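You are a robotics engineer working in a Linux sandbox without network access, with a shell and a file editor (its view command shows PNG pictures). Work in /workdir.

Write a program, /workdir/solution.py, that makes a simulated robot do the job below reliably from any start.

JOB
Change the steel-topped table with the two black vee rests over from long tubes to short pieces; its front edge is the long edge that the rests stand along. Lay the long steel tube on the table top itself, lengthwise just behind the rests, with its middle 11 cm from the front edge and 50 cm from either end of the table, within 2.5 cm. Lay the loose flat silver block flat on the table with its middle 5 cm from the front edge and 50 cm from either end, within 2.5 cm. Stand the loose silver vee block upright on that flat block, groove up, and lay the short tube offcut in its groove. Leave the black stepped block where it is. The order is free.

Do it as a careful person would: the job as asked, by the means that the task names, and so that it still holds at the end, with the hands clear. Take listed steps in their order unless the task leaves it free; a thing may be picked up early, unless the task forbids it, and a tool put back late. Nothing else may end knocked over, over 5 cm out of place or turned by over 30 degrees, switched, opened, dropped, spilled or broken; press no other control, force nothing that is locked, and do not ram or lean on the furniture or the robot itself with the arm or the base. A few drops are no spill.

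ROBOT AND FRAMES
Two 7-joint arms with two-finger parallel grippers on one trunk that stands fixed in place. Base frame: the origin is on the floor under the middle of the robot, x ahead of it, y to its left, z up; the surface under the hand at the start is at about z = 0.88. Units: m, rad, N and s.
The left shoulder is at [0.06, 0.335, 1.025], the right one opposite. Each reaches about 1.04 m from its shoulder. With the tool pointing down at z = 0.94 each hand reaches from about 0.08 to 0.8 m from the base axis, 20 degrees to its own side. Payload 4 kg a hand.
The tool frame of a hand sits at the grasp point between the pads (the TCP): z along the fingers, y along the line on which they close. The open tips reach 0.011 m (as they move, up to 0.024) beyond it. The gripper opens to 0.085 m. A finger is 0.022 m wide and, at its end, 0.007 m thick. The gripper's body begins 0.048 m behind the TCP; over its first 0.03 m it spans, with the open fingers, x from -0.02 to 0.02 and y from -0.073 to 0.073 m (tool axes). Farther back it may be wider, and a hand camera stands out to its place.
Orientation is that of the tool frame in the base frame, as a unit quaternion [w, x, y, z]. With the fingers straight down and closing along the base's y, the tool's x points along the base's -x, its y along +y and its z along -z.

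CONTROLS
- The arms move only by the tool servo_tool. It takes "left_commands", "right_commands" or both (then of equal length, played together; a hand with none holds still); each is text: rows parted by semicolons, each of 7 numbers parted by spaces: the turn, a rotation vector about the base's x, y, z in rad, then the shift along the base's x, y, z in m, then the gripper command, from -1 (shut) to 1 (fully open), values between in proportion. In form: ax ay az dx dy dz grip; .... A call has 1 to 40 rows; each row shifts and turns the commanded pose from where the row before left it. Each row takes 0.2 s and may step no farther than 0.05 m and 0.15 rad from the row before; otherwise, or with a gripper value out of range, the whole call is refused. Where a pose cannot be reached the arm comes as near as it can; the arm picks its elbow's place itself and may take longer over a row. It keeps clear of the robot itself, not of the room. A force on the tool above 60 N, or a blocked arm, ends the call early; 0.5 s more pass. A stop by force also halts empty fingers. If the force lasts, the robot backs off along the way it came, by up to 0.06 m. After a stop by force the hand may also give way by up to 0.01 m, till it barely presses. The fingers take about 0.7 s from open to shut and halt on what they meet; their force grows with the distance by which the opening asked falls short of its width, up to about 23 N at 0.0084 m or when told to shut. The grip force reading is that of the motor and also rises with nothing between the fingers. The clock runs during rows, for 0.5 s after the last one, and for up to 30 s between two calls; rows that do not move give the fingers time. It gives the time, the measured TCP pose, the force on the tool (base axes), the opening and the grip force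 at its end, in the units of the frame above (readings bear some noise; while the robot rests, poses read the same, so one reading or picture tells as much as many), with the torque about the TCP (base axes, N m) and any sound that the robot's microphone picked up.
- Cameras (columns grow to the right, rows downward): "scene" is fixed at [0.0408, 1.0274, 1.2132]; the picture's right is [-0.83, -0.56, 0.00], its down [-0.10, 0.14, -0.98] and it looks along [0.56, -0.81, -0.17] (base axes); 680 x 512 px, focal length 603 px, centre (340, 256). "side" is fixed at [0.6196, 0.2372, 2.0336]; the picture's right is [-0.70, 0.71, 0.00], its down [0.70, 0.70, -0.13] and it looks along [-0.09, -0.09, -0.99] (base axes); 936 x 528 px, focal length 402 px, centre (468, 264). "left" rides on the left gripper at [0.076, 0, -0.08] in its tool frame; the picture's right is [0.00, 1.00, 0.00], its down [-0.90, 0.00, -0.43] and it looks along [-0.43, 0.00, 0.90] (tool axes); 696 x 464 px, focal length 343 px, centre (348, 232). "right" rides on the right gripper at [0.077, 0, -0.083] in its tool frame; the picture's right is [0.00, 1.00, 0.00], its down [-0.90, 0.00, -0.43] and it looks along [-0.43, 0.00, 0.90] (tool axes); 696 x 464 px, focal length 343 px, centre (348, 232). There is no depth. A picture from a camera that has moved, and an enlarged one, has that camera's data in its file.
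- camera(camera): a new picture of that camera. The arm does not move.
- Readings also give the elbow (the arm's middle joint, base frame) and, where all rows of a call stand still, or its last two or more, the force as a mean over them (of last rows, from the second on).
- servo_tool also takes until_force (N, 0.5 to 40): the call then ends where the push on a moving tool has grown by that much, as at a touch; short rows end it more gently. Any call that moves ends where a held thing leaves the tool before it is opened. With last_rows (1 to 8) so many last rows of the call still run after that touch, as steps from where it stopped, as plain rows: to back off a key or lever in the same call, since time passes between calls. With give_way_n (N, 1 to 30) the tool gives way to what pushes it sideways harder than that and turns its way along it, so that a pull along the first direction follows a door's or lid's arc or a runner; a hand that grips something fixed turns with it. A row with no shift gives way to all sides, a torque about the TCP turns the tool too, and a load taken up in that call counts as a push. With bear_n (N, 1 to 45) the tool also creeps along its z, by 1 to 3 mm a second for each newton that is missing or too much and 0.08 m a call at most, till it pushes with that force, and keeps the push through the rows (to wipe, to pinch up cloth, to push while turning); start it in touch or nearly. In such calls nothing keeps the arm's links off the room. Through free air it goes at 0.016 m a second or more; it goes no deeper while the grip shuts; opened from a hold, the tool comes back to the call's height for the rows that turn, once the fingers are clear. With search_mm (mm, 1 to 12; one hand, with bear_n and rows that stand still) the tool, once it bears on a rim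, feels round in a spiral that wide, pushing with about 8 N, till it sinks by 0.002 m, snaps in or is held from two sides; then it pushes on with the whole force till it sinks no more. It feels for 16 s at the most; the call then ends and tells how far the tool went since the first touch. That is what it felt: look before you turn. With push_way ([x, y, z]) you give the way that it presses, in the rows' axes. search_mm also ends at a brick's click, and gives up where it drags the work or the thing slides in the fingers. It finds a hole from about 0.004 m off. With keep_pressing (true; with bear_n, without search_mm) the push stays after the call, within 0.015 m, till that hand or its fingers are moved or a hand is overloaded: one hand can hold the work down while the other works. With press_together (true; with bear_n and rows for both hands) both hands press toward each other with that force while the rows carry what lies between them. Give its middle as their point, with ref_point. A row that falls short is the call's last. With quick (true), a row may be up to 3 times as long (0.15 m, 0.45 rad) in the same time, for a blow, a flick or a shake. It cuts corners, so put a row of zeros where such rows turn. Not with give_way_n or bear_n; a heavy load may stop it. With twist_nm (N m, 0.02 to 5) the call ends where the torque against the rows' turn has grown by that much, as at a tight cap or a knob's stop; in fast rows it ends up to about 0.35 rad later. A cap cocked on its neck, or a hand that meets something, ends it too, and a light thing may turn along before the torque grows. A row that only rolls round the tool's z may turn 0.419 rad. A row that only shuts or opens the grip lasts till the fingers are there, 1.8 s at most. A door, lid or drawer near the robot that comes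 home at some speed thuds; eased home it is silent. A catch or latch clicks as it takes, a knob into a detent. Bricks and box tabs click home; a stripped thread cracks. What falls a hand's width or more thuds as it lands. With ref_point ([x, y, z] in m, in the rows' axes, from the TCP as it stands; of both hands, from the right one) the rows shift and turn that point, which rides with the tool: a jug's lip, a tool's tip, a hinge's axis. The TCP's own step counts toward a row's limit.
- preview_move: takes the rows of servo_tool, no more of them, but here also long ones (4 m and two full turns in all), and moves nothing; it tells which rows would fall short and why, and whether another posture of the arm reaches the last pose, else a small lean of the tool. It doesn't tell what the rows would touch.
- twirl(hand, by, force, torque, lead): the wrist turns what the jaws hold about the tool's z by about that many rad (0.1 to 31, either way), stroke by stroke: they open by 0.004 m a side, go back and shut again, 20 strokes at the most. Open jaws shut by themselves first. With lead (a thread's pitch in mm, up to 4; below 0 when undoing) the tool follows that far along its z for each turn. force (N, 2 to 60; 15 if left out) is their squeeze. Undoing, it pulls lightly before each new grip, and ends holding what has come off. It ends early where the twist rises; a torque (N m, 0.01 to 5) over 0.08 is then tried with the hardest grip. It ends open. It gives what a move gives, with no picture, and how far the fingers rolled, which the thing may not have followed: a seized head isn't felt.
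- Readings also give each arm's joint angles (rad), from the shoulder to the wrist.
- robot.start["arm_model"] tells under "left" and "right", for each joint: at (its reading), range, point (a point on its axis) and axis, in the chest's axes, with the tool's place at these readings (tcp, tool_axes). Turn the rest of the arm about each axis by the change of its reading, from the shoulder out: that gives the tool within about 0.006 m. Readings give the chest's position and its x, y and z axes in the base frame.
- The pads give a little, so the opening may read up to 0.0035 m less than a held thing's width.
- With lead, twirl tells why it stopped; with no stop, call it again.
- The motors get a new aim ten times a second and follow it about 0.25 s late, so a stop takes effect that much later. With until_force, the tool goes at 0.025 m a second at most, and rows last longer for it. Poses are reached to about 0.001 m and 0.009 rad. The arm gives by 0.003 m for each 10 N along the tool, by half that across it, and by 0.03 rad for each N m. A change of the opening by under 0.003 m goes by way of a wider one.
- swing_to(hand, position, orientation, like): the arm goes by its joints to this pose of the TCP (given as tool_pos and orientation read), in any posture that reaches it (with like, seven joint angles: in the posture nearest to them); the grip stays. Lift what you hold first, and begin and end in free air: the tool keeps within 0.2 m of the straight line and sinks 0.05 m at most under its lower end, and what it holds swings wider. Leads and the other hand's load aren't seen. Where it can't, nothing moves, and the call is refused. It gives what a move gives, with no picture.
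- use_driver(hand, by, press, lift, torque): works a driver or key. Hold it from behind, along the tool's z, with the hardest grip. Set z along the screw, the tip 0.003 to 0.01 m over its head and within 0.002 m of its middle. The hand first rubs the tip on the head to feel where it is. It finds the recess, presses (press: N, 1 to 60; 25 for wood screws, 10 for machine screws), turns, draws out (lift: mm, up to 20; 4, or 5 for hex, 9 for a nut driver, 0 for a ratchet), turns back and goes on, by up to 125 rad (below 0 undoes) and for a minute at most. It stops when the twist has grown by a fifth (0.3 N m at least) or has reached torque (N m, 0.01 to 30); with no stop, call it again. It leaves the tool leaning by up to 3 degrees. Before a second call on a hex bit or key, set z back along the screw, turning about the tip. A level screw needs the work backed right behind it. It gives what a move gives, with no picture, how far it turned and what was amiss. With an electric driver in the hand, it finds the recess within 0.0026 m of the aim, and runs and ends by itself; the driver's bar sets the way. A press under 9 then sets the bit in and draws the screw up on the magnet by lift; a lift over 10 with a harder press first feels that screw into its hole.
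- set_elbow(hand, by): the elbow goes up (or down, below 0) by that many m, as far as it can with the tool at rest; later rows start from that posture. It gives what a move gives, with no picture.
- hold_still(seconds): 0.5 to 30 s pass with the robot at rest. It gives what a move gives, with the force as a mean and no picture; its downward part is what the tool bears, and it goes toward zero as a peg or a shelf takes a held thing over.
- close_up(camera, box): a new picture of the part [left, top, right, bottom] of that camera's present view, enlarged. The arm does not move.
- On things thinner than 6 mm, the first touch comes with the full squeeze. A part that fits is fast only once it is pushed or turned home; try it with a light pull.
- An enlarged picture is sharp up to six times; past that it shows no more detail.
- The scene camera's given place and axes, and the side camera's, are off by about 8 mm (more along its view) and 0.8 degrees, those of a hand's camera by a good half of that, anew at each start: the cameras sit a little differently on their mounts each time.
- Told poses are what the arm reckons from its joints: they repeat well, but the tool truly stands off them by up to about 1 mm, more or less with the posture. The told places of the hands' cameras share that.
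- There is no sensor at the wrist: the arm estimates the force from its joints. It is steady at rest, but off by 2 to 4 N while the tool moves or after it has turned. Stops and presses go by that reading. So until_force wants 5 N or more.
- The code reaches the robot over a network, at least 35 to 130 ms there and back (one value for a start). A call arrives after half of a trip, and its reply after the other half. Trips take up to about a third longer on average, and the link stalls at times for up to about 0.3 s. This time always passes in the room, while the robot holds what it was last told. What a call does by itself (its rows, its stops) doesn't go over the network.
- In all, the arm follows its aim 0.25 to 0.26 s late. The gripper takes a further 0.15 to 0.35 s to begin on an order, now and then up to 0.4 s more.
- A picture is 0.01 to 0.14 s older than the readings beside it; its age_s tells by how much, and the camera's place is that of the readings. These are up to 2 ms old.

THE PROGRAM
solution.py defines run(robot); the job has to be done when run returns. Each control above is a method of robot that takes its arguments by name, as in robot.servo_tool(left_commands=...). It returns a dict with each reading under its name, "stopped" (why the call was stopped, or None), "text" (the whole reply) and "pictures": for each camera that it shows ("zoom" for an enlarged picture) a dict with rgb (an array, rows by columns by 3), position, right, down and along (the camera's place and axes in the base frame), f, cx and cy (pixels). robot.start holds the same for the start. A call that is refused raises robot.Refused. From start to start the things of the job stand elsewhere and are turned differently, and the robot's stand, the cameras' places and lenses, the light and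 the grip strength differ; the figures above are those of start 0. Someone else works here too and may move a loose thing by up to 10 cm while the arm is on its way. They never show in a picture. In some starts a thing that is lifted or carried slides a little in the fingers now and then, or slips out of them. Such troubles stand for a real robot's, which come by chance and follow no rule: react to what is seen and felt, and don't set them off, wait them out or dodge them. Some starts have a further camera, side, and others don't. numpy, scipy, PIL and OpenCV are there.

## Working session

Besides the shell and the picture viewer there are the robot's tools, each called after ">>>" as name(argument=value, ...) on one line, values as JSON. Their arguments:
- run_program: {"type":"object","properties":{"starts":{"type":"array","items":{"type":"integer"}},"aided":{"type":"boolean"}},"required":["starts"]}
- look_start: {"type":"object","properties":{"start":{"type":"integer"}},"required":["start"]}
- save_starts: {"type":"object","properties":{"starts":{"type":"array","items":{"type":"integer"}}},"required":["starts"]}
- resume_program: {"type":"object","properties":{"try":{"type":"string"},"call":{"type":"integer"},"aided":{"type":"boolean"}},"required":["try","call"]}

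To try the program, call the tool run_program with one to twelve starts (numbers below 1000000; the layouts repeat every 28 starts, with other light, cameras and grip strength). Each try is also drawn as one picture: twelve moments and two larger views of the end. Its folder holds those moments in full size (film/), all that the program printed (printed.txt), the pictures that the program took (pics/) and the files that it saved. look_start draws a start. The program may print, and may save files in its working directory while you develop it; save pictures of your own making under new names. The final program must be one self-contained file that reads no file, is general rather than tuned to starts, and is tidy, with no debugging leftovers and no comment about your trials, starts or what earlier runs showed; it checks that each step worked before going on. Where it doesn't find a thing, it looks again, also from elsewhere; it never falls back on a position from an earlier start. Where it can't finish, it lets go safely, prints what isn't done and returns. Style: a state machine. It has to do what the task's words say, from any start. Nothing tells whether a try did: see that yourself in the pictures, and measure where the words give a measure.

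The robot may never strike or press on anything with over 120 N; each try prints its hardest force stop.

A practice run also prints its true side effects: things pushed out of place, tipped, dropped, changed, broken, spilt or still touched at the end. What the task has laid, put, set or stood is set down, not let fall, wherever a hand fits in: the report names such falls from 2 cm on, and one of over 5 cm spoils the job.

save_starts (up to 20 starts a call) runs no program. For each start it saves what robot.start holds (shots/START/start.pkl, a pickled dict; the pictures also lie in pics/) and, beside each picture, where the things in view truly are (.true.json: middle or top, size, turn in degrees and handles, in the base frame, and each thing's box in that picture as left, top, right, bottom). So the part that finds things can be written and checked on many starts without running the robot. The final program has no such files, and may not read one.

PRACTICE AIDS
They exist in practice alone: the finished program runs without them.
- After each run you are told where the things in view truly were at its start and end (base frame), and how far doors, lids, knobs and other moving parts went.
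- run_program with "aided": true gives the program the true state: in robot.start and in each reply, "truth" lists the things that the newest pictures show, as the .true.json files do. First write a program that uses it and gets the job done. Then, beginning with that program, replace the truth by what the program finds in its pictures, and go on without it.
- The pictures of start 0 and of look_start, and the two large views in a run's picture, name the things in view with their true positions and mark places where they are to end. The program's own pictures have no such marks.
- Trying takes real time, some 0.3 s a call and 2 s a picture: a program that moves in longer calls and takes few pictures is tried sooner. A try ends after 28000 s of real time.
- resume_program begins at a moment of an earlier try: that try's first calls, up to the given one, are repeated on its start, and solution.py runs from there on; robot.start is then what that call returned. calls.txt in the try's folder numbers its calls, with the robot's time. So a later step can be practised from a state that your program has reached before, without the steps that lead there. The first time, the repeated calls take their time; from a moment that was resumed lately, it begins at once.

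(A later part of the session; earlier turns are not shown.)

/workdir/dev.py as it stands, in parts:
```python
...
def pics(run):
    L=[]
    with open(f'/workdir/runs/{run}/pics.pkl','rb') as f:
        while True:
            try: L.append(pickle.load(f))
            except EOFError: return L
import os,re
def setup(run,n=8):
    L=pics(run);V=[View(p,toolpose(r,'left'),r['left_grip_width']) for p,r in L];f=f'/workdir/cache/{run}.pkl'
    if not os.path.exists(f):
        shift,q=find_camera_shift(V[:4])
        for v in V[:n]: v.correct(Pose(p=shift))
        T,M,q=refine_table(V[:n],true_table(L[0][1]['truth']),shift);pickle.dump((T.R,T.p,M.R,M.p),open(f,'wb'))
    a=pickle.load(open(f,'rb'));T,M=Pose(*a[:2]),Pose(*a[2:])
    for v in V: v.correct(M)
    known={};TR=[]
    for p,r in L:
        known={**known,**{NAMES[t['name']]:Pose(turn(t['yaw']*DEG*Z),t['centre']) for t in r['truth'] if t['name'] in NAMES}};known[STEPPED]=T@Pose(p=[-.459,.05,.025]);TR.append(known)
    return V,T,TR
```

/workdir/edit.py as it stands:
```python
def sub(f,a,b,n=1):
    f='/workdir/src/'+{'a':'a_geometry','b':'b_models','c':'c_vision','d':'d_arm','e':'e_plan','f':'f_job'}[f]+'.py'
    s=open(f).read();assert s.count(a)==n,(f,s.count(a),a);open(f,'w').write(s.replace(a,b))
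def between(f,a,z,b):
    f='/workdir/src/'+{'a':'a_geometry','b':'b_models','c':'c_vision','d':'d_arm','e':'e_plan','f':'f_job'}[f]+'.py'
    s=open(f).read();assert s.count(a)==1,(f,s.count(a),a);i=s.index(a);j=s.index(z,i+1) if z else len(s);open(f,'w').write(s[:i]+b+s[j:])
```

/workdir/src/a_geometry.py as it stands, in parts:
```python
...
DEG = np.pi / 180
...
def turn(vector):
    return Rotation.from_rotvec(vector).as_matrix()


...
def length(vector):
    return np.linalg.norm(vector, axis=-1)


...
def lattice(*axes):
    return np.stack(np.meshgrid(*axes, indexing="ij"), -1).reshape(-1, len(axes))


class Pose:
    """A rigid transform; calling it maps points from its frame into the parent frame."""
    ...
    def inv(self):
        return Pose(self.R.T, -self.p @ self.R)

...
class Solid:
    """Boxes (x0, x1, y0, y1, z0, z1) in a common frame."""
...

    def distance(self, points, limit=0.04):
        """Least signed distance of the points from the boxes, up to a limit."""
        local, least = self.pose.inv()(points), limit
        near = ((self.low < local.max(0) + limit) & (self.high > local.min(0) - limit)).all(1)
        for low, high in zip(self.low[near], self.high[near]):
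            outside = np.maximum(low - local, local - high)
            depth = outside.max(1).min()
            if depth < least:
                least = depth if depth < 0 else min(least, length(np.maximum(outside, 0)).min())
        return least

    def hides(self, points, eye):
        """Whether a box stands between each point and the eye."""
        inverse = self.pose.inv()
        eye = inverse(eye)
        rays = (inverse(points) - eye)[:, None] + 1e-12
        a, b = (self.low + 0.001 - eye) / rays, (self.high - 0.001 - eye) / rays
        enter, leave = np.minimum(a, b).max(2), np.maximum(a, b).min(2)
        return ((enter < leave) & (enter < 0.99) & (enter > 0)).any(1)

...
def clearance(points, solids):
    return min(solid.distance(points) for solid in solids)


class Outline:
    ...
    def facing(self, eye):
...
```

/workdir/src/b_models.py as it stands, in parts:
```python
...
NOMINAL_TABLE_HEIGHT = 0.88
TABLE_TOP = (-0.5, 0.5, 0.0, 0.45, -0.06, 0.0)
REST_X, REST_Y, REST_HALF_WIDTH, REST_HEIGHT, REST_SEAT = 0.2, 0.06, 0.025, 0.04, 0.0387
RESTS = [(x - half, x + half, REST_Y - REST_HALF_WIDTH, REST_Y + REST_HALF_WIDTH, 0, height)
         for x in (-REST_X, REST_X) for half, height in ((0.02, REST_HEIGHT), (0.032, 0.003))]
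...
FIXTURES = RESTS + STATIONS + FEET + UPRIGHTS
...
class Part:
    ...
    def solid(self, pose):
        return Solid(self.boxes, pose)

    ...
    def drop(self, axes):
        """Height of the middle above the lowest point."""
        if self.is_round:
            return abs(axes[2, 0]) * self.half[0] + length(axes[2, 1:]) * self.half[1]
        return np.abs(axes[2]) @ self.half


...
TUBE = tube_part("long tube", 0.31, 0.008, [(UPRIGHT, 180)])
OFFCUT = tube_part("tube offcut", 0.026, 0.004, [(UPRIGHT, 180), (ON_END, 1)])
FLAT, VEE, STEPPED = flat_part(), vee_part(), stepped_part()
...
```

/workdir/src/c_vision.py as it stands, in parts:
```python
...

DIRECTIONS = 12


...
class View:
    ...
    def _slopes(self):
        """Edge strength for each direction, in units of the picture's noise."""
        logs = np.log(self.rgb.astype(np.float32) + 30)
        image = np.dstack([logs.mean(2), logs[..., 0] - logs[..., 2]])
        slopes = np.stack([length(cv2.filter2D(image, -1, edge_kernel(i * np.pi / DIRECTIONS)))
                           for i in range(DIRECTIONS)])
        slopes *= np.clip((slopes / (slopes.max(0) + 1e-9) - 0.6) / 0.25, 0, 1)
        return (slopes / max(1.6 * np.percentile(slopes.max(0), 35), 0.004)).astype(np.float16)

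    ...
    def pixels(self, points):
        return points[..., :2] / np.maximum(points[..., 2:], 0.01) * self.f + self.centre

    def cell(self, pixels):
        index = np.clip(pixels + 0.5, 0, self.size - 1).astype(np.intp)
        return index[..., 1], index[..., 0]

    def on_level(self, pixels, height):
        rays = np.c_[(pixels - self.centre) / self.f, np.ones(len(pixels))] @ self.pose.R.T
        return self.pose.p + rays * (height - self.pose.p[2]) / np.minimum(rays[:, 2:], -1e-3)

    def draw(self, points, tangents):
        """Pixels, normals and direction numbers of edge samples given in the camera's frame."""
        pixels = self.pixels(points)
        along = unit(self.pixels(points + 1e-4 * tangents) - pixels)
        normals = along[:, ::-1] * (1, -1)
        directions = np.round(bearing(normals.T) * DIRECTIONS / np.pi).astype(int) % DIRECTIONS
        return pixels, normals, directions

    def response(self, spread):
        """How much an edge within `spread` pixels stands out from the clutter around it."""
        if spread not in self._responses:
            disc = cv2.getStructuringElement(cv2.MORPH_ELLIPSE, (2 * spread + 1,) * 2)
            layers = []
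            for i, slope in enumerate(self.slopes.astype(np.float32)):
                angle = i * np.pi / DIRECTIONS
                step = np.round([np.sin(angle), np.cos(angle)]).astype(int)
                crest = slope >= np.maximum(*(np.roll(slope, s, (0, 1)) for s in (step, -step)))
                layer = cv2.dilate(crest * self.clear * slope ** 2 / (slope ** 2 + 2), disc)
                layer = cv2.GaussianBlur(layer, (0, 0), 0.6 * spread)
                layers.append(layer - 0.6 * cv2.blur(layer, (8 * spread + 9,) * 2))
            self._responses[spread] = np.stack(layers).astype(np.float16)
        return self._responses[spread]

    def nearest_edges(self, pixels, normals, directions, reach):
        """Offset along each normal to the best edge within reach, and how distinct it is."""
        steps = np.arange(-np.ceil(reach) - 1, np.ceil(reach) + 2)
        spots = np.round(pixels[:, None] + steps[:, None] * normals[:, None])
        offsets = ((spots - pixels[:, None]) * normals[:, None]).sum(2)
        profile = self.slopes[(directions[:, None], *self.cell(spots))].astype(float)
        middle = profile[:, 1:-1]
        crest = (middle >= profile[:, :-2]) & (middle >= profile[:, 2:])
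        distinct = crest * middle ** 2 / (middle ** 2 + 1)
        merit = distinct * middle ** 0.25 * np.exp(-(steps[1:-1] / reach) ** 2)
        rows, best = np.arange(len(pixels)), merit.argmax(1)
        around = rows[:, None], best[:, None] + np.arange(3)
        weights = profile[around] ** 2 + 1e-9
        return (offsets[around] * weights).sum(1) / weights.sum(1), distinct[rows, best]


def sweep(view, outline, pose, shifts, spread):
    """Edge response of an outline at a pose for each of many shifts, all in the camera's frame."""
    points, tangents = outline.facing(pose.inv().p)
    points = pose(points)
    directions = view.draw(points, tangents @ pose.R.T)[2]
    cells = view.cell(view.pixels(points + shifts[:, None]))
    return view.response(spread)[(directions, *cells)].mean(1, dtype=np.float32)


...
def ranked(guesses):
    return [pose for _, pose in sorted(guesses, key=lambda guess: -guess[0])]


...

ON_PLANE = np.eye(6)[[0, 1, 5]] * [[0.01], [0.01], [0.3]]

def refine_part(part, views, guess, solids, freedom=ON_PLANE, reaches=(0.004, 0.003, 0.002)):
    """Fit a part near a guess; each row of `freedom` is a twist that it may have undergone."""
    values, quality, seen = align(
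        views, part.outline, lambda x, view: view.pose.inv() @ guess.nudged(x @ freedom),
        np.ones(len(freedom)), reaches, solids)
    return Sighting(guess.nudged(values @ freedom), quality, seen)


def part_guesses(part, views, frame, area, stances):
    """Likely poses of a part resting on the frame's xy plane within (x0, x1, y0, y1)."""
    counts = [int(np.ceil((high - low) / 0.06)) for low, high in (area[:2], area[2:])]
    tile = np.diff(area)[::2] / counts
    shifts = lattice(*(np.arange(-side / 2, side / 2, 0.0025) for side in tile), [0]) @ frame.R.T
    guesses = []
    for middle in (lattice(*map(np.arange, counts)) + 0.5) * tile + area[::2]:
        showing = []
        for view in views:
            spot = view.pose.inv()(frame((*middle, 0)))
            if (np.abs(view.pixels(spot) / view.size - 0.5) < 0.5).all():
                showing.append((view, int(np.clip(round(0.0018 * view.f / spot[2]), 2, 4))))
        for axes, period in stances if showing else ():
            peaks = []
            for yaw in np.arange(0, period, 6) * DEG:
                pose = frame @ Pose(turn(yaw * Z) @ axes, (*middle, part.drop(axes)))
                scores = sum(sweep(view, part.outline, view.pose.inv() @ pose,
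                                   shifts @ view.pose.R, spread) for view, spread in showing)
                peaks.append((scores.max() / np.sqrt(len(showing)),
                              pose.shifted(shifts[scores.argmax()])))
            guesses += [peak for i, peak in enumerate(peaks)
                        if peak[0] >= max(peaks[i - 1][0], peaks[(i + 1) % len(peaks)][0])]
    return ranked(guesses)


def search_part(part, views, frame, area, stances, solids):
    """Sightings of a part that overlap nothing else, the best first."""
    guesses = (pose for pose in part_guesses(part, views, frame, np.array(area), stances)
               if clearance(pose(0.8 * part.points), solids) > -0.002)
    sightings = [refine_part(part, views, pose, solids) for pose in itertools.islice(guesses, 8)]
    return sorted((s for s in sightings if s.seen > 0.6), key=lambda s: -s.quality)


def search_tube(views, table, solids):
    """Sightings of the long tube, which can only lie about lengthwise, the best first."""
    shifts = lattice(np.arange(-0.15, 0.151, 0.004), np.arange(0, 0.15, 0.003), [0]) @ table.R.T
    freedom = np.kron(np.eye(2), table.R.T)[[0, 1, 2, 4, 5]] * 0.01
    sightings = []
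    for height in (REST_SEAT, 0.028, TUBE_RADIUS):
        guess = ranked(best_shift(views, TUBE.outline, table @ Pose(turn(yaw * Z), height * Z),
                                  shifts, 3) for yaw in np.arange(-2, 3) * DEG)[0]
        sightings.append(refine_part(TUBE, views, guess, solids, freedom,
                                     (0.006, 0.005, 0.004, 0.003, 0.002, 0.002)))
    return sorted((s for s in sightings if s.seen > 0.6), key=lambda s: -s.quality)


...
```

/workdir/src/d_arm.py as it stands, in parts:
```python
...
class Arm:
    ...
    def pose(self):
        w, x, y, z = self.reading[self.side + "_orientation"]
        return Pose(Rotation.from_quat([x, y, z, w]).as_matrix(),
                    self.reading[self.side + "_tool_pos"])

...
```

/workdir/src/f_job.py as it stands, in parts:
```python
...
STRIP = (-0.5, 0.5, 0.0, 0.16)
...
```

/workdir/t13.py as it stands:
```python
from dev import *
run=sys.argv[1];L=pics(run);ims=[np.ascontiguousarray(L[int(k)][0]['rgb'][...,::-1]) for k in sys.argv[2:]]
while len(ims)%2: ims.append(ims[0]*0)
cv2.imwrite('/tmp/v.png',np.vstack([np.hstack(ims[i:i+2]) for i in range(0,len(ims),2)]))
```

>>> run_program(starts=[12,13,14,15,16,17,18,19,20,21,22,23], aided=true)

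```text
start 12: the program ran to its end; ended at 273 s after 131 calls; force stops 0; side effects: none; picture: runs/012_start12/film.png
truly, at the start (base frame, m): long tube middle [0.608, 0.17, 0.919], turned -135.0 degrees; transfer table top [0.615, 0.163, 0.88], turned -135.0 degrees; setup block middle [0.882, 0.436, 0.892], turned 131.0 degrees; vee block middle [0.303, -0.151, 0.902], turned 36.0 degrees; tube offcut middle [0.334, -0.051, 0.892], turned -135.0 degrees
truly, at the end (base frame, m): long tube middle [0.635, 0.144, 0.892], turned -135.0 degrees; transfer table top [0.615, 0.163, 0.88], turned -135.0 degrees; setup block middle [0.601, 0.176, 0.892], turned 46.0 degrees; vee block middle [0.6, 0.177, 0.927], turned -44.0 degrees; tube offcut middle [0.6, 0.176, 0.949], turned -44.0 degrees
The table is changed over.

start 13: the program ran to its end; ended at 263 s after 132 calls; force stops 0; side effects: none; picture: runs/012_start13/film.png
truly, at the start (base frame, m): long tube middle [0.608, 0.241, 0.919], turned -135.0 degrees; transfer table top [0.615, 0.233, 0.88], turned -135.0 degrees; setup block middle [0.888, 0.498, 0.892], turned 12.0 degrees; vee block middle [0.286, -0.048, 0.902], turned 55.0 degrees; tube offcut middle [0.349, 0.011, 0.892], turned 127.0 degrees
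truly, at the end (base frame, m): long tube middle [0.635, 0.214, 0.892], turned -135.0 degrees; transfer table top [0.615, 0.233, 0.88], turned -135.0 degrees; setup block middle [0.595, 0.255, 0.892], turned 45.0 degrees; vee block middle [0.596, 0.252, 0.927], turned 135.0 degrees; tube offcut middle [0.595, 0.253, 0.949], turned 135.0 degrees
The table is changed over.

start 14: the program ran to its end; ended at 271 s after 131 calls; force stops 0; side effects: none; picture: runs/012_start14/film.png
truly, at the start (base frame, m): long tube middle [0.608, 0.17, 0.919], turned -135.0 degrees; transfer table top [0.615, 0.163, 0.88], turned -135.0 degrees; setup block middle [0.85, 0.453, 0.892], turned 30.0 degrees; vee block middle [0.306, -0.146, 0.902], turned 31.0 degrees; tube offcut middle [0.375, -0.078, 0.892], turned 134.0 degrees
truly, at the end (base frame, m): long tube middle [0.635, 0.144, 0.892], turned -135.0 degrees; transfer table top [0.615, 0.163, 0.88], turned -135.0 degrees; setup block middle [0.595, 0.183, 0.892], turned -45.0 degrees; vee block middle [0.596, 0.184, 0.927], turned 135.0 degrees; tube offcut middle [0.596, 0.184, 0.949], turned 135.0 degrees; step block middle [0.926, 0.502, 0.905], turned -45.0 degrees
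The table is changed over.

start 15: the program ran to its end; ended at 273 s after 132 calls; force stops 0; side effects: none; picture: runs/012_start15/film.png
truly, at the start (base frame, m): long tube middle [0.608, 0.17, 0.919], turned -135.0 degrees; transfer table top [0.615, 0.163, 0.88], turned -135.0 degrees; setup block middle [0.875, 0.45, 0.892], turned -129.0 degrees; vee block middle [0.272, -0.117, 0.902], turned -38.0 degrees; tube offcut middle [0.379, -0.103, 0.892], turned 177.0 degrees
truly, at the end (base frame, m): long tube middle [0.635, 0.144, 0.892], turned -135.0 degrees; transfer table top [0.615, 0.163, 0.88], turned -135.0 degrees; setup block middle [0.595, 0.183, 0.892], turned -135.0 degrees; vee block middle [0.596, 0.183, 0.927], turned -45.0 degrees; tube offcut middle [0.596, 0.184, 0.949], turned -45.0 degrees
The table is changed over.

start 16: the program ran to its end; ended at 338 s after 136 calls; force stops 0; side effects: v block tipped; picture: runs/012_start16/film.png
truly, at the start (base frame, m): long tube middle [0.608, 0.17, 0.919], turned -135.0 degrees; transfer table top [0.615, 0.163, 0.88], turned -135.0 degrees; setup block middle [0.901, 0.428, 0.892], turned -86.0 degrees; vee block middle [0.281, -0.124, 0.902], turned -102.0 degrees; tube offcut middle [0.334, -0.051, 0.892], turned -135.0 degrees
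truly, at the end (base frame, m): long tube middle [0.635, 0.144, 0.892], turned -135.0 degrees; transfer table top [0.615, 0.163, 0.88], turned -135.0 degrees; setup block middle [0.603, 0.176, 0.892], turned -135.0 degrees; vee block middle [0.465, 0.024, 0.939], turned -47.0 degrees; tube offcut middle [0.334, -0.051, 0.892], turned -135.0 degrees; step block middle [0.926, 0.502, 0.905], turned -45.0 degrees
Stopped in CHOOSE: the vee block cannot be found
Not in place: vee block, tube offcut

start 17: the program ran to its end; ended at 263 s after 130 calls; force stops 0; side effects: none; picture: runs/012_start17/film.png
truly, at the start (base frame, m): long tube middle [0.608, 0.241, 0.919], turned -135.0 degrees; transfer table top [0.615, 0.233, 0.88], turned -135.0 degrees; setup block middle [0.87, 0.502, 0.892], turned -45.0 degrees; vee block middle [0.263, -0.054, 0.902], turned 65.0 degrees; tube offcut middle [0.369, -0.024, 0.892], turned 143.0 degrees
truly, at the end (base frame, m): long tube middle [0.635, 0.215, 0.892], turned -135.0 degrees; transfer table top [0.615, 0.233, 0.88], turned -135.0 degrees; setup block middle [0.601, 0.248, 0.892], turned -135.0 degrees; vee block middle [0.602, 0.248, 0.927], turned 135.0 degrees; tube offcut middle [0.602, 0.248, 0.949], turned 135.0 degrees
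The table is changed over.

start 18: the program did not end by itself; ended at 43 s after 25 calls; force stops 0; side effects: none; picture: runs/012_start18/film.png
truly, at the start (base frame, m): long tube middle [0.608, 0.241, 0.919], turned -135.0 degrees; transfer table top [0.615, 0.233, 0.88], turned -135.0 degrees; setup block middle [0.863, 0.522, 0.892], turned 139.0 degrees; vee block middle [0.274, -0.059, 0.902], turned -47.0 degrees; tube offcut middle [0.334, 0.02, 0.892], turned -135.0 degrees
truly, at the end (base frame, m): long tube middle [0.608, 0.241, 0.919], turned -135.0 degrees; transfer table top [0.615, 0.233, 0.88], turned -135.0 degrees; setup block middle [0.863, 0.522, 0.892], turned 139.0 degrees; vee block middle [0.274, -0.059, 0.902], turned -47.0 degrees; tube offcut middle [0.334, 0.02, 0.892], turned -135.0 degrees

start 19: the program ran to its end; ended at 257 s after 129 calls; force stops 0; side effects: none; picture: runs/012_start19/film.png
truly, at the start (base frame, m): long tube middle [0.608, 0.241, 0.919], turned -135.0 degrees; transfer table top [0.615, 0.233, 0.88], turned -135.0 degrees; setup block middle [0.848, 0.517, 0.892], turned 110.0 degrees; vee block middle [0.39, -0.053, 0.902], turned 42.0 degrees; tube offcut middle [0.334, 0.02, 0.892], turned -135.0 degrees
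truly, at the end (base frame, m): long tube middle [0.634, 0.214, 0.892], turned -135.0 degrees; transfer table top [0.615, 0.233, 0.88], turned -135.0 degrees; setup block middle [0.601, 0.247, 0.892], turned 45.0 degrees; vee block middle [0.596, 0.242, 0.927], turned 135.0 degrees; tube offcut middle [0.595, 0.242, 0.949], turned -45.0 degrees
The table is changed over.

start 20: the program ran to its end; ended at 269 s after 132 calls; force stops 0; side effects: none; picture: runs/012_start20/film.png
truly, at the start (base frame, m): long tube middle [0.608, 0.241, 0.919], turned -135.0 degrees; transfer table top [0.615, 0.233, 0.88], turned -135.0 degrees; setup block middle [0.87, 0.531, 0.892], turned -13.0 degrees; vee block middle [0.296, -0.061, 0.902], turned 100.0 degrees; tube offcut middle [0.362, -0.015, 0.892], turned 158.0 degrees
truly, at the end (base frame, m): long tube middle [0.634, 0.214, 0.892], turned -135.0 degrees; transfer table top [0.615, 0.233, 0.88], turned -135.0 degrees; setup block middle [0.595, 0.254, 0.892], turned -45.0 degrees; vee block middle [0.595, 0.254, 0.927], turned 135.0 degrees; tube offcut middle [0.595, 0.254, 0.949], turned 135.0 degrees
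The table is changed over.

start 21: the program ran to its end; ended at 348 s after 151 calls; force stops 0; side effects: none; picture: runs/012_start21/film.png
truly, at the start (base frame, m): long tube middle [0.608, 0.17, 0.919], turned -135.0 degrees; transfer table top [0.615, 0.163, 0.88], turned -135.0 degrees; setup block middle [0.87, 0.431, 0.892], turned -45.0 degrees; vee block middle [0.38, -0.105, 0.902], turned 53.0 degrees; tube offcut middle [0.257, -0.141, 0.892], turned 84.0 degrees
truly, at the end (base frame, m): long tube middle [0.636, 0.145, 0.892], turned -135.0 degrees; transfer table top [0.615, 0.163, 0.88], turned -135.0 degrees; setup block middle [0.602, 0.177, 0.892], turned -135.0 degrees; vee block middle [0.603, 0.177, 0.927], turned 134.0 degrees; tube offcut middle [0.604, 0.176, 0.949], turned 134.0 degrees
The table is changed over.

start 22: the program ran to its end; ended at 273 s after 131 calls; force stops 0; side effects: none; picture: runs/012_start22/film.png
truly, at the start (base frame, m): long tube middle [0.608, 0.17, 0.919], turned -135.0 degrees; transfer table top [0.615, 0.163, 0.88], turned -135.0 degrees; setup block middle [0.864, 0.409, 0.892], turned -45.0 degrees; vee block middle [0.274, -0.114, 0.902], turned 35.0 degrees; tube offcut middle [0.361, -0.142, 0.892], turned 120.0 degrees
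truly, at the end (base frame, m): long tube middle [0.635, 0.143, 0.893], turned -135.0 degrees; transfer table top [0.615, 0.163, 0.88], turned -135.0 degrees; setup block middle [0.601, 0.177, 0.892], turned -135.0 degrees; vee block middle [0.602, 0.177, 0.927], turned 136.0 degrees; tube offcut middle [0.601, 0.177, 0.949], turned 136.0 degrees
The table is changed over.

start 23: the program ran to its end; ended at 262 s after 130 calls; force stops 0; side effects: none; picture: runs/012_start23/film.png
truly, at the start (base frame, m): long tube middle [0.608, 0.241, 0.919], turned -135.0 degrees; transfer table top [0.615, 0.233, 0.88], turned -135.0 degrees; setup block middle [0.865, 0.53, 0.892], turned 46.0 degrees; vee block middle [0.346, -0.049, 0.902], turned -135.0 degrees; tube offcut middle [0.334, 0.02, 0.892], turned -135.0 degrees
truly, at the end (base frame, m): long tube middle [0.635, 0.214, 0.892], turned -135.0 degrees; transfer table top [0.615, 0.233, 0.88], turned -135.0 degrees; setup block middle [0.596, 0.255, 0.892], turned 45.0 degrees; vee block middle [0.597, 0.253, 0.927], turned -44.0 degrees; tube offcut middle [0.598, 0.253, 0.949], turned -44.0 degrees
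The table is changed over.
```

```bash
cd /workdir && python anom.py 012
```

```text
012_start12 [1, 1, 1, 1] AIM:offcut q0.59; AIM:offcut err[-13.   0. -23.] q0.59; slide offcut [13. 25.] 0deg(tilt 0 true 2)
012_start13 [1, 1, 1, 1] REVI:flat err[-2. -2.  1.] q0.77; APPR:flat err[-2. -2.  1.] q0.81; AIM:offcut q0.48; AIM:offcut err[ -1.   0. -15.] q0.48; slide offcut [-0. 16.] -0deg(tilt 0 true 1)
012_start14 [1, 1, 1, 1] AIM:vee q0.4; slide vee [-5.  6.] 3deg(tilt 3 true 3); left vee block 6; AIM:offcut err[-12.  -0. -27.] q0.67; slide offcut [12. 27.] 0deg(tilt 0 true 1)
012_start15 [1, 1, 1, 1] slide flat [-4.  4.] 0deg(tilt 1 true 2); slide vee [-4.  6.] 7deg(tilt 7 true 4); AIM:offcut err[-18.  -0. -18.] q0.62; slide offcut [18. 15.] 0deg(tilt 30 true 30)
012_start16 [1, 1, 1] DROP vee block; SEARCH:vee; SEAR:vee q0.36; SEAR:vee err[-42. -49. -32.] q0.36; SEAR:vee q0.35; SEAR:vee err[-42. -56. -32.] q0.35; SEAR:vee q0.3; SEAR:vee err[ 18. -59. -32.] q0.3; SEAR:vee q0.29; SEAR:vee err[-217.  -57.  -32.] q0.29; SEAR:vee q0.32; SEAR:vee err[-433.  -59.  -32.] q0.32
012_start17 [1, 1, 1, 1] slide flat [-4.  5.] 1deg(tilt 2 true 1); AIM:offcut err[-17.   0. -20.] q0.7; slide offcut [16. 20.] -0deg(tilt 0 true 1)
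012_start18 [] 
012_start19 [1, 1, 1, 1] left long tube 8; AIM:vee err[-5.  0.  5.] q0.6; slide vee [ 7. -4.] 32deg(tilt 32 true 0); left vee block 13; AIM:offcut q0.56; AIM:offcut err[-14.   1. -20.] q0.56; slide offcut [14. 21.] 0deg(tilt 0 true 1)
012_start20 [1, 1, 1, 1] AIM:offcut q0.49; AIM:offcut err[-18.  -0.  -8.] q0.49; slide offcut [17. 12.] 0deg(tilt 0 true 0)
012_start21 [1, 1, 2, 1] slide flat [-2.  5.] 0deg(tilt 0 true 1); DROP vee block; SEARCH:vee; slide vee [1. 4.] -1deg(tilt 1 true 1); left vee block 7; AIM:offcut q0.51; AIM:offcut err[  7.  -0. -13.] q0.51; slide offcut [10. 15.] -0deg(tilt 0 true 4)
012_start22 [1, 1, 1, 1] SURV:stepped err[2. 2. 2.] q0.7; left long tube 8; REVI:stepped err[3. 2. 2.] q0.72; APPR:flat err[2. 2. 2.] q0.74
012_start23 [1, 1, 1, 1] left long tube 6; AIM:offcut q0.35; AIM:offcut err[ -0.  -0. -12.] q0.35; slide offcut [ 0. 15.] -0deg(tilt 0 true 1); INSP:flat q0.57
```

```bash
cd /workdir && cat runs/012_start18/printed.txt | tail -5; tail -n 4 runs/012_start18/log.txt | cut -c1-200; tail -n 2 runs/012_start18/calls.txt; ls -la --time-style=full-iso runs/012_start18 | cut -c25-; free -g | head -2; for s in 16 21; do grep -B12 -A2 "left the tool" runs/012_start$s/log.txt | grep -v "STATE\|pic" | cut -c1-170; grep "^plan vee" runs/012_start$s/log.txt; done; grep -h "^below" runs/012_*/log.txt | awk '{print $2,$(NF-8),$(NF-7),$(NF-6)}' | head -0; grep -h "^below" runs/012_*/log.txt | sed 's/.*below \(\w*\).*tilt [0-9]* \(.*\) TRUE.*/\1 \2/' | tr '\n' ';'; grep -h "^lifted" runs/012_*/log.txt | sort -k2 -g | tail -3;  grep -h "^real" runs/012_*/log.txt | tail -3
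```

```text
  pic 7
table [0.5659 0.2839 0.8803] 0.74 pads 0.96 [-0.0032  0.0021  0.0105]
sighting long tube [ 0.6 60.  38.5] yaw -0.0 tilt 0 0.82 3.4 TRUE [ 0.7 60.1 38.7] 0.0 0
sighting flat block [-378.5   41.    12.5] yaw 94.0 tilt 0 0.82 3.0 TRUE [-378.4   42.3   11.7] -86.0 0
24 43.1 s servo_tool
25 43.1 s camera

t    4096 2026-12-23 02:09:14.951112295 +0000 .
t    4096 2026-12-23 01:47:21.743056906 +0000 ..
t     492 1970-01-01 00:00:00.000000000 +0000 calls.txt
t    4096 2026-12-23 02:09:14.727112286 +0000 film
t 1232315 1970-01-01 00:00:00.000000000 +0000 film.png
t    1453 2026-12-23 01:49:27.331062203 +0000 log.txt
t    4096 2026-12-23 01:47:54.842268164 +0000 pics
t 7776364 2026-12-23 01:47:54.887058304 +0000 pics.pkl
t       0 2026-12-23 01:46:27.607970670 +0000 printed.txt
t   75714 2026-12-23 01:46:27.064269051 +0000 solution.py
               total        used        free      shared  buff/cache   available
Mem:               3           0           3           0           0           3
  #82 servo 164.4 [431.2  29.9 100.4] F [2.5, -1.4, 0.8] w 0.0851 0.0 [ 0.6  0.5 -0.7  1.5  0.3  1.1  0.5] 
sighting vee block [438.7  35.8  22.5] yaw 32.9 tilt 0 0.78 1.0 TRUE [439.5  36.   22.6] 33.0 0
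  #84 servo 166.6 [431.1  30.  100.5] F [2.6, -1.2, 0.6] w 0.0724 0.0 [ 0.6  0.5 -0.7  1.5  0.3  1.1  0.5] 
  #85 servo 167.7 [430.6  31.2 100.5] F [2.1, -0.8, 0.5] w 0.0724 0.1 [ 0.6  0.5 -0.7  1.5  0.3  1.1  0.5] 
  #86 servo 172.7 [438.8  36.   30.3] F [0.5, -0.1, -0.4] w 0.0724 0.1 [ 0.7  0.6 -0.6  1.6  0.3  0.9  0.4] 
  #87 servo 175.6 [438.9  35.9  30.6] F [0.1, 0.5, -0.2] w 0.05 24.4 [ 0.7  0.6 -0.6  1.6  0.3  0.9  0.4] 
  #88 servo 177.3 [438.4  36.2  52.5] F [0.2, -0.5, 0.3] w 0.05 24.8 [ 0.7  0.6 -0.6  1.6  0.3  1.   0.4] 
lifted -0.0023
  #89 servo 181.4 [183.9  55.7 114.7] F [0.6, 5.4, 7.4] w 0.0028 8.1 [ 0.2  0.5 -0.5  1.5  0.1  1.1  0.4] stopped in row 17 (left hand): the held thing left the tool; the
  #90 servo 183.5 [182.2  46.  178.4] F [-0.5, 1.7, -0.3] w 0.0 18.5 [ 0.2  0.4 -0.5  1.4  0.1  1.3  0.4] 
plan vee block [-0.8 51.5 47.5] yaw 90.2 tilt 0 pick [438.7  35.8  30.2] yaw 32.7 tilt 8 0.05 0.072 pull 0.0 
  #82 servo 181.0 [336.2  88.7 100.1] F [0.1, 2.2, 0.7] w 0.0852 0.0 [ 0.8  0.6  0.1  1.3 -0.3  1.2 -1.6] 
sighting vee block [356.   93.3  22.5] yaw 8.1 tilt 0 0.81 1.0 TRUE [355.7  92.1  21.6] -172.0 0
  #84 servo 183.3 [336.1  88.8 100.2] F [0.3, 2.1, 0.4] w 0.0584 0.1 [ 0.8  0.6  0.1  1.3 -0.3  1.2 -1.6] 
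  #85 servo 184.5 [337.1  90.7  99.2] F [0.7, 2.2, 2.1] w 0.0584 0.1 [ 0.8  0.6  0.1  1.3 -0.3  1.2 -1.6] 
  #86 servo 190.3 [355.8  93.2  30.1] F [0.6, -0.4, -1.6] w 0.0584 0.0 [ 0.8  0.6  0.   1.4 -0.3  1.1 -1.5] 
  #87 servo 192.3 [355.7  94.   30.4] F [0.0, 1.3, -0.8] w 0.05 42.4 [ 0.8  0.6  0.   1.4 -0.3  1.1 -1.5] 
  #88 servo 194.1 [355.7  93.6  49.5] F [1.7, -0.7, -9.6] w 0.05 42.5 [ 0.8  0.6  0.   1.4 -0.3  1.1 -1.6] 
lifted 0.0004
  #89 servo 196.6 [305.8  55.1  97.5] F [0.5, -0.9, 0.2] w 0.0 27.1 [ 0.7  0.5  0.1  1.5 -0.3  1.2 -1.5] stopped in row 9 (left hand): the held thing left the tool; the c
  #90 servo 200.0 [288.3  51.8 167.8] F [0.5, -0.9, -1.4] w 0.0 27.7 [ 0.7  0.4  0.1  1.3 -0.3  1.4 -1.5] 
plan vee block [-0.5 50.5 47.5] yaw -90.3 tilt 0 pick [354.5  93.   30. ] yaw -171.7 tilt 15 0.05 0.058 pull 0.0 
plan vee block [-0.5 50.5 47.5] yaw -90.3 tilt 0 pick [357.8  67.6  30.2] yaw -8.7 tilt 0 0.05 0.072 pull 0.0 
flat 0.52 0.28;vee 0.41 0.63;flat 0.56 0.55;vee 0.75 0.7;flat 0.0 0.0;vee 0.38 0.62;flat 0.67 0.6;vee 0.64 0.64;flat 0.67 0.57;vee 0.42 0.61;flat 0.0 0.2;vee 0.34 0.6;flat 0.49 0.32;vee 0.6 0.7;flat 0.76 0.67;vee 0.79 0.76;flat 0.0 0.0;vee 0.64 0.3;flat 0.58 0.57;vee 0.72 0.69;lifted 0.0009
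lifted 0.0009
lifted 0.0016
real 2284.7097296714783 cpu 219.292355631
real 2077.817784309387 cpu 193.511714821
real 2072.8717188835144 cpu 188.410471241
```

```bash
cd /workdir && cat /sys/fs/cgroup/memory.events /sys/fs/cgroup/memory.max 2>/dev/null; dmesg 2>/dev/null | grep -i "killed process" | tail -2 | cut -c1-200; export OMP_NUM_THREADS=1 OPENBLAS_NUM_THREADS=1; python -m cProfile -s cumtime t11.py 3 2>&1 | grep -v "importlib\|__init__.py" | head -32 | cut -c1-130; cat > t17.py <<'EOF'
from dev import *
V,T,TR=setup('012_start18');P={}
for part in (FLAT,VEE,STEPPED,OFFCUT):
    s=search_part(part,V,T,STRIP,part.stances[:1],[Solid(FIXTURES,T),TUBE.solid(TR[-1][TUBE])]+[q.solid(P[q]) for q in P])[0];P[part]=s.pose;print(part.name,round(s.quality,2),((s.pose.p-TR[-1][part].p)*1e3).round())
import resource;print(resource.getrusage(0).ru_maxrss/1e3)
EOF
python -m cProfile -s tottime t17.py 2>&1 | head -22 | cut -c1-130
```

```text
3 x0 c1.3 | w75/85 l30 p40 c1.7 b0.3 up62 6s | w50/72 l15 p0 c0.7 b0.7 up62 5s | w52/74 l30 p0 c0.9 b0.3 up86 4s lift 0
         5194399 function calls (5158084 primitive calls) in 17.567 seconds

   Ordered by: cumulative time

   ncalls  tottime  percall  cumtime  percall filename:lineno(function)
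    384/1    0.004    0.000   17.568   17.568 {built-in method builtins.exec}
        1    0.001    0.001   17.568   17.568 t11.py:1(<module>)
   301/97    0.000    0.000   16.150    0.166 {built-in method builtins.next}
        8    0.000    0.000   14.401    1.800 solution_all:1471(candidate_plans)
        8    0.010    0.001   14.401    1.800 solution_all:1062(plans)
    37337    1.678    0.000   13.118    0.000 solution_all:84(distance)
59990/38599    0.020    0.000   12.971    0.000 {built-in method builtins.min}
     6363    0.004    0.000   12.970    0.002 solution_all:116(clearance)
    42535    0.020    0.000   12.955    0.000 solution_all:117(<genexpr>)
   408657   10.798    0.000   10.798    0.000 {method 'reduce' of 'numpy.ufunc' objects}
      199    0.008    0.000    7.386    0.037 solution_all:933(open_grasps)
    80578    0.031    0.000    7.091    0.000 {method 'max' of 'numpy.ndarray' objects}
    80578    0.017    0.000    7.060    0.000 _methods.py:41(_amax)
      777    0.013    0.000    7.045    0.009 solution_all:960(clear_way)
11068/11055    0.004    0.000    6.742    0.001 {built-in method builtins.max}
     2554    0.003    0.000    6.737    0.003 solution_all:942(<genexpr>)
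      390    0.107    0.000    4.132    0.011 solution_all:994(pulls)
   102882    0.037    0.000    2.575    0.000 {method 'min' of 'numpy.ndarray' objects}
   102882    0.021    0.000    2.539    0.000 _methods.py:45(_amin)
        4    0.000    0.000    1.955    0.489 solution_all:1035(carry_way)
       18    0.000    0.000    1.950    0.108 solution_all:1049(<genexpr>)
       16    0.000    0.000    1.748    0.109 solution_all:975(free_ways)
   100174    0.069    0.000    1.621    0.000 solution_all:31(length)
       16    0.001    0.000    1.573    0.098 solution_all:979(exits)
   100174    0.383    0.000    1.543    0.000 _linalg.py:2623(norm)
    10392    0.318    0.000    1.537    0.000 solution_all:249(heading_and_swing)
flat block 0.82 [-1.  1.  1.]
vee block 0.8 [0. 1. 1.]
stepped block 0.69 [-0. -0.  0.]
tube offcut 0.72 [0. 0. 1.]
282.292
         6319464 function calls (6304292 primitive calls) in 51.844 seconds

   Ordered by: internal time

   ncalls  tottime  percall  cumtime  percall filename:lineno(function)
    28720   15.725    0.001   47.282    0.002 solution_all:433(sweep)
    91695   15.467    0.000   15.467    0.000 solution_all:383(pixels)
    31148    6.388    0.000    6.391    0.000 _methods.py:98(_clip)
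   211661    4.093    0.000    4.093    0.000 {method 'reduce' of 'numpy.ufunc' objects}
   122088    1.927    0.000    1.927    0.000 {method 'astype' of 'numpy.ndarray' objects}
       96    1.481    0.015    1.481    0.015 {filter2D}
    30380    0.606    0.000    7.859    0.000 solution_all:386(cell)
    29832    0.540    0.000    2.881    0.000 solution_all:133(facing)
   123182    0.397    0.000    1.192    0.000 _linalg.py:2623(norm)
    30088    0.368    0.000    1.237    0.000 numeric.py:1556(cross)
    29832    0.336    0.000    1.081    0.000 solution_all:394(draw)
   181052    0.309    0.000    0.474    0.000 numeric.py:1420(normalize_axis_tuple)
```

```bash
cd /workdir && python - <<'EOF'
from edit import *
between('a','    def distance(self','    def hides','''    def _outside(self, points, limit):
        """Yield, for each box near the points, how far they are outside it along its axes."""
        local = self.pose.R.T @ (points - self.pose.p).T
        near = ((self.low < local.max(1) + limit) & (self.high > local.min(1) - limit)).all(1)
        for low, high in zip(self.low[near, :, None], self.high[near, :, None]):
            yield np.maximum(low - local, local - high)

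    def distance(self, points, limit=0.04):
        """Least signed distance of the points from the boxes, up to a limit."""
        least = limit
        for outside in self._outside(points, limit):
            depth = outside.max(0).min()
            if depth < least:
                least = depth if depth < 0 else min(least, length(np.maximum(outside, 0).T).min())
        return least

    def contains(self, points, margin):
        inside = np.zeros(len(points), bool)
        for outside in self._outside(points, margin):
            inside |= length(np.maximum(outside, 0).T) < margin
        return inside

''')
sub('c','''        return (slopes / max(1.6 * np.percentile(slopes.max(0), 35), 0.004)).astype(np.float16)''','''        noise = max(1.6 * np.percentile(slopes.max(0), 35), 0.004)
        return np.minimum(slopes * (NOISE_LEVEL / noise) + 0.5, 255).astype(np.uint8)''')
sub('c','''in units of the picture's noise."""''','''scaled by the picture's noise."""''')
sub('c','DIRECTIONS = 12\n','DIRECTIONS, NOISE_LEVEL = 12, 5\n')
sub('c','enumerate(self.slopes.astype(np.float32))','enumerate(self.slopes / np.float32(NOISE_LEVEL))')
sub('c','''                layers.append(layer - 0.6 * cv2.blur(layer, (8 * spread + 9,) * 2))
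            self._responses[spread] = np.stack(layers).astype(np.float16)''','''                layer -= 0.6 * cv2.blur(layer, (8 * spread + 9,) * 2)
                layers.append((100 * layer).astype(np.int8))
            self._responses[spread] = np.stack(layers)''')
sub('c','self.slopes[(directions[:, None], *self.cell(spots))].astype(float)','self.slopes[(directions[:, None], *self.cell(spots))] / NOISE_LEVEL')
sub('c','''    cells = view.cell(view.pixels(points + shifts[:, None]))
    return view.response(spread)[(directions, *cells)].mean(1, dtype=np.float32)''','''    spots = np.float32(points.T)[:, :, None] + np.float32(shifts.T).copy()[:, None]
    return view.response(spread).take(view.flat_index(*spots, directions[:, None])).mean(0)''')
sub('c','''    def on_level(self''','''    def flat_index(self, x, y, z, direction=0):
        """Where points of the camera's frame fall in the flattened response to one direction."""
        scale = np.float32(self.f) / np.maximum(z, np.float32(0.01))
        width, height = self.size.tolist()
        column, row = (np.clip(side * scale + (centre + 0.5), 0, size - 1).astype(np.int32)
                       for side, centre, size in zip((x, y), self.centre.tolist(), (width, height)))
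        return row * width + column + np.int32(direction * width * height)

    def shows(self, point):
        return (np.abs(self.pixels(self.pose.inv()(point)) / self.size - 0.5) < 0.5).all()

    def on_level(self''')
between('c','def part_guesses','def search_tube','''class EdgeGrid:
    """The edge responses of several views, gathered at grid points above a patch of the table."""

    STEP, MARGIN, COARSE = 0.0025, 20, 8

    def __init__(self, views, table, patch, height):
        self.views, self.table = views, table
        x, y = (np.arange(low / self.STEP - self.MARGIN, high / self.STEP + self.MARGIN)
                for low, high in (patch[:2], patch[2:]))
        z = np.arange(-1, height / self.STEP + 3)
        self.points = table(lattice(z, y, x)[:, ::-1] * self.STEP).reshape(len(z), len(y), -1, 3)
        self.cells = [view.flat_index(*np.moveaxis(view.pose.inv()(self.points), -1, 0))
                      for view in views]
        self.layers = {}

    def layer(self, heading):
        """The mean response to edges that run along a heading, given as three small integers."""
        heading = max(heading, tuple(-value for value in heading))
        if heading not in self.layers:
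            depth, rows, columns = self.points.shape[:3]
            coarse = self.points[depth // 3, ::self.COARSE, ::self.COARSE]
            nearest = np.ix_(np.arange(rows) // self.COARSE, np.arange(columns) // self.COARSE)
            total = np.zeros((depth, rows, columns), np.int16)
            for view, cells in zip(self.views, self.cells):
                directions = view.draw(view.pose.inv()(coarse.reshape(-1, 3)),
                                       self.table.R @ heading @ view.pose.R)[2]
                starts = directions.reshape(coarse.shape[:2])[nearest] * view.size.prod()
                total += view.response(3).take(cells + starts)
            self.layers[heading] = (total // len(self.views)).astype(np.int8)
        return self.layers[heading]

    def peaks(self, part, orientations, rise, solids):
        """Yield the best (score, pose) of each orientation, up to `rise` above the table."""
        inner = self.points[:, self.MARGIN:-self.MARGIN, self.MARGIN:-self.MARGIN]
        eye = np.mean([view.pose.p for view in self.views], 0) - inner.mean((0, 1, 2))
        taken = np.any([solid.contains(inner.reshape(-1, 3), part.half.min() - 0.004)
                        for solid in solids], 0)
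        penalty = np.int16(-9999) * taken.reshape(inner.shape[:3])
        for axes in orientations:
            points, tangents = part.outline.facing(eye @ self.table.R @ axes)
            level = part.drop(axes) / self.STEP + 1
            lowest = round(level)
            corners = np.round(points @ axes.T / self.STEP + (self.MARGIN, self.MARGIN, level))
            depth = min(round(rise / self.STEP) + 1, len(inner) - int(corners[:, 2].max()))
            scores = penalty[lowest:lowest + depth].copy()
            _, rows, columns = scores.shape
            headings = np.round(3.7 * tangents @ axes.T).astype(int).tolist()
            for (x, y, z), heading in zip(corners.astype(int).tolist(), map(tuple, headings)):
                scores += self.layer(heading)[z:z + depth, y:y + rows, x:x + columns]
            middle = inner[lowest:][np.unravel_index(scores.argmax(), scores.shape)]
            yield (scores.max() * len(self.views) ** 0.25 / len(points),
                   Pose(self.table.R @ axes, middle + (level - lowest) * self.STEP * Z))


def standing(stances):
    return [turn(yaw * DEG * Z) @ axes for axes, period in stances for yaw in range(0, period, 6)]


def tumbled(part):
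    """Orientations that cover, about every 11 degrees, all ways in which the part can lie."""
    rolls = [0] if part.is_round else np.arange(0, 360 if part is VEE else 180, 11.25)
    return [turn(yaw * Z) @ turn(pitch * Y) @ turn(roll * DEG * X)
            for pitch in np.linspace(0, 90, 9) * DEG
            for yaw in np.arange(0, 2 * np.pi if pitch else np.pi, 11.25 * DEG / np.cos(pitch))
            for roll in rolls]


def search_part(part, views, table, span, solids, stances=None):
    """Sightings of a part on a span of the front strip, the best first.

    With `stances` it stands on the table in one of them; without, it may lie on or lean against
    other things in any way.
    """
    if stances:
        orientations, rise, height = standing(stances), 0, 2 * max(part.drop(s[0]) for s in stances)
        freedom, reaches, count = ON_PLANE, (0.004, 0.003, 0.002), 10
    else:
        orientations, rise, height = tumbled(part), 0.07 if part is OFFCUT else 0.042, 0.105
        freedom, reaches, count = IN_SPACE, (0.005, 0.004, 0.003, 0.003, 0.002, 0.002), 30
    guesses, cuts = [], np.linspace(*span, int(np.ceil((span[1] - span[0]) / 0.17)) + 1)
    for ends in zip(cuts, cuts[1:]):
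        showing = [view for view in views if view.shows(table((np.mean(ends), REST_Y, 0)))]
        if showing:
            grid = EdgeGrid(showing, table, (*ends, 0, STRIP_DEPTH), height)
            guesses += grid.peaks(part, orientations, rise, solids)

    def is_free(pose, shrink):
        return clearance(pose(shrink * part.points), solids) > -0.002

    sightings = [refine_part(part, views, pose, solids, freedom, reaches) for pose in
                 itertools.islice((pose for pose in ranked(guesses) if is_free(pose, 0.7)), count)]
    return ranked((s.quality, s) for s in sightings if s.seen > 1 and is_free(s.pose, 0.8))


''')
sub('c','''ON_PLANE = np.eye(6)[[0, 1, 5]] * [[0.01], [0.01], [0.3]]''','''IN_SPACE = np.diag([0.01] * 3 + [0.3] * 3)
ON_PLANE = IN_SPACE[[0, 1, 5]]''')
sub('b','TABLE_TOP = (-0.5, 0.5, 0.0, 0.45, -0.06, 0.0)\n','TABLE_TOP = (-0.5, 0.5, 0.0, 0.45, -0.06, 0.0)\nSTRIP_DEPTH = 0.15  # loose things can only lie in front of the fixtures\n')
EOF
cat > t17.py <<'EOF'
from dev import *
for run in sys.argv[1:]:
    L=pics(run);V,T,TR=setup(run,keep=8);P={};o=run;t=time.time()
    for part in (FLAT,VEE,STEPPED,OFFCUT):
        S=search_part(part,V,T,(-.5,.5),[Solid(FIXTURES,T),TUBE.solid(TR[7][TUBE])]+[q.solid(P[q]) for q in P],part.stances[:1])
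        if not S: o+=' NONE';continue
        s=S[0];P[part]=s.pose;F=[x.quality for x in S if length(x.pose.p-TR[7][part].p)>.006]
        o+=f' | {s.quality:.2f} e{length(s.pose.p-TR[7][part].p)*1e3:.0f} F{max(F+[0]):.2f}'
    print(o,round(time.time()-t),flush=True)
import resource;print(resource.getrusage(0).ru_maxrss/1e3)
EOF
sed -i 's/def setup(run,n=8):/def setup(run,n=8,keep=999):/; s/L=pics(run);V=\[View/L=pics(run)[:keep];V=[View/' dev.py
export OMP_NUM_THREADS=1 OPENBLAS_NUM_THREADS=1; python t17.py 008_start{1..12} > /tmp/a.txt & python t17.py 012_start{12..23} > /tmp/b.txt; wait; cat /tmp/a.txt /tmp/b.txt; grep -n "pic" runs/012_start16/log.txt | tail -16 | head -4; python t13.py 012_start16 20 21 22 23
```

```text
008_start1 | 0.80 e1 F0.43 | 0.78 e1 F0.00 | 0.73 e0 F0.34 | 0.81 e1 F0.33 3
008_start2 | 0.83 e1 F0.48 | 0.71 e1 F0.31 | 0.73 e0 F0.34 | 0.73 e1 F0.29 3
008_start3 | 0.72 e1 F0.54 | 0.73 e0 F0.25 | 0.68 e0 F0.00 | 0.68 e1 F0.30 3
008_start4 | 0.78 e2 F0.47 | 0.77 e1 F0.36 | 0.75 e0 F0.00 | 0.73 e1 F0.32 3
008_start5 | 0.82 e1 F0.34 | 0.73 e1 F0.30 | 0.71 e1 F0.33 | 0.74 e1 F0.29 3
008_start6 | 0.78 e1 F0.39 | 0.77 e1 F0.31 | 0.73 e0 F0.38 | 0.69 e1 F0.27 3
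008_start7 | 0.66 e1 F0.42 | 0.72 e1 F0.34 | 0.70 e0 F0.31 | 0.60 e1 F0.37 3
008_start8 | 0.79 e1 F0.43 | 0.76 e1 F0.30 | 0.70 e1 F0.00 | 0.74 e1 F0.28 3
008_start9 | 0.72 e1 F0.38 | 0.79 e1 F0.28 | 0.71 e0 F0.27 | 0.76 e0 F0.26 3
008_start10 | 0.77 e1 F0.45 | 0.75 e1 F0.35 | 0.69 e0 F0.35 | 0.74 e1 F0.30 3
008_start11 | 0.80 e1 F0.46 | 0.78 e1 F0.29 | 0.70 e0 F0.33 | 0.69 e1 F0.51 3
008_start12 | 0.82 e1 F0.51 | 0.71 e2 F0.38 | 0.69 e0 F0.00 | 0.75 e1 F0.28 3
298.004
012_start12 | 0.82 e2 F0.52 | 0.71 e2 F0.30 | 0.69 e1 F0.27 | 0.75 e1 F0.49 3
012_start13 | 0.82 e3 F0.44 | 0.74 e2 F0.34 | 0.71 e0 F0.38 | 0.78 e2 F0.49 3
012_start14 | 0.76 e1 F0.54 | 0.75 e0 F0.32 | 0.71 e0 F0.41 | 0.77 e0 F0.29 3
012_start15 | 0.82 e1 F0.48 | 0.82 e1 F0.34 | 0.72 e0 F0.33 | 0.73 e1 F0.41 3
012_start16 | 0.83 e1 F0.50 | 0.81 e1 F0.34 | 0.73 e0 F0.00 | 0.77 e1 F0.35 3
012_start17 | 0.79 e1 F0.42 | 0.80 e0 F0.32 | 0.76 e0 F0.37 | 0.80 e0 F0.35 3
012_start18 | 0.82 e2 F0.49 | 0.80 e1 F0.33 | 0.69 e0 F0.34 | 0.71 e1 F0.32 3
012_start19 | 0.67 e1 F0.46 | 0.72 e1 F0.00 | 0.74 e0 F0.31 | 0.47 e634 F0.47 3
012_start20 | 0.84 e1 F0.51 | 0.77 e1 F0.30 | 0.71 e0 F0.28 | 0.72 e1 F0.35 3
012_start21 | 0.73 e1 F0.38 | 0.74 e1 F0.38 | 0.71 e0 F0.30 | 0.72 e1 F0.29 3
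012_start22 | 0.73 e3 F0.40 | 0.74 e3 F0.23 | 0.71 e0 F0.27 | 0.73 e2 F0.38 3
012_start23 | 0.75 e1 F0.48 | 0.74 e1 F0.34 | 0.76 e0 F0.00 | 0.74 e1 F0.36 3
306.368
111:  pic 19
130:  pic 20
132:  pic 21
134:  pic 22
```

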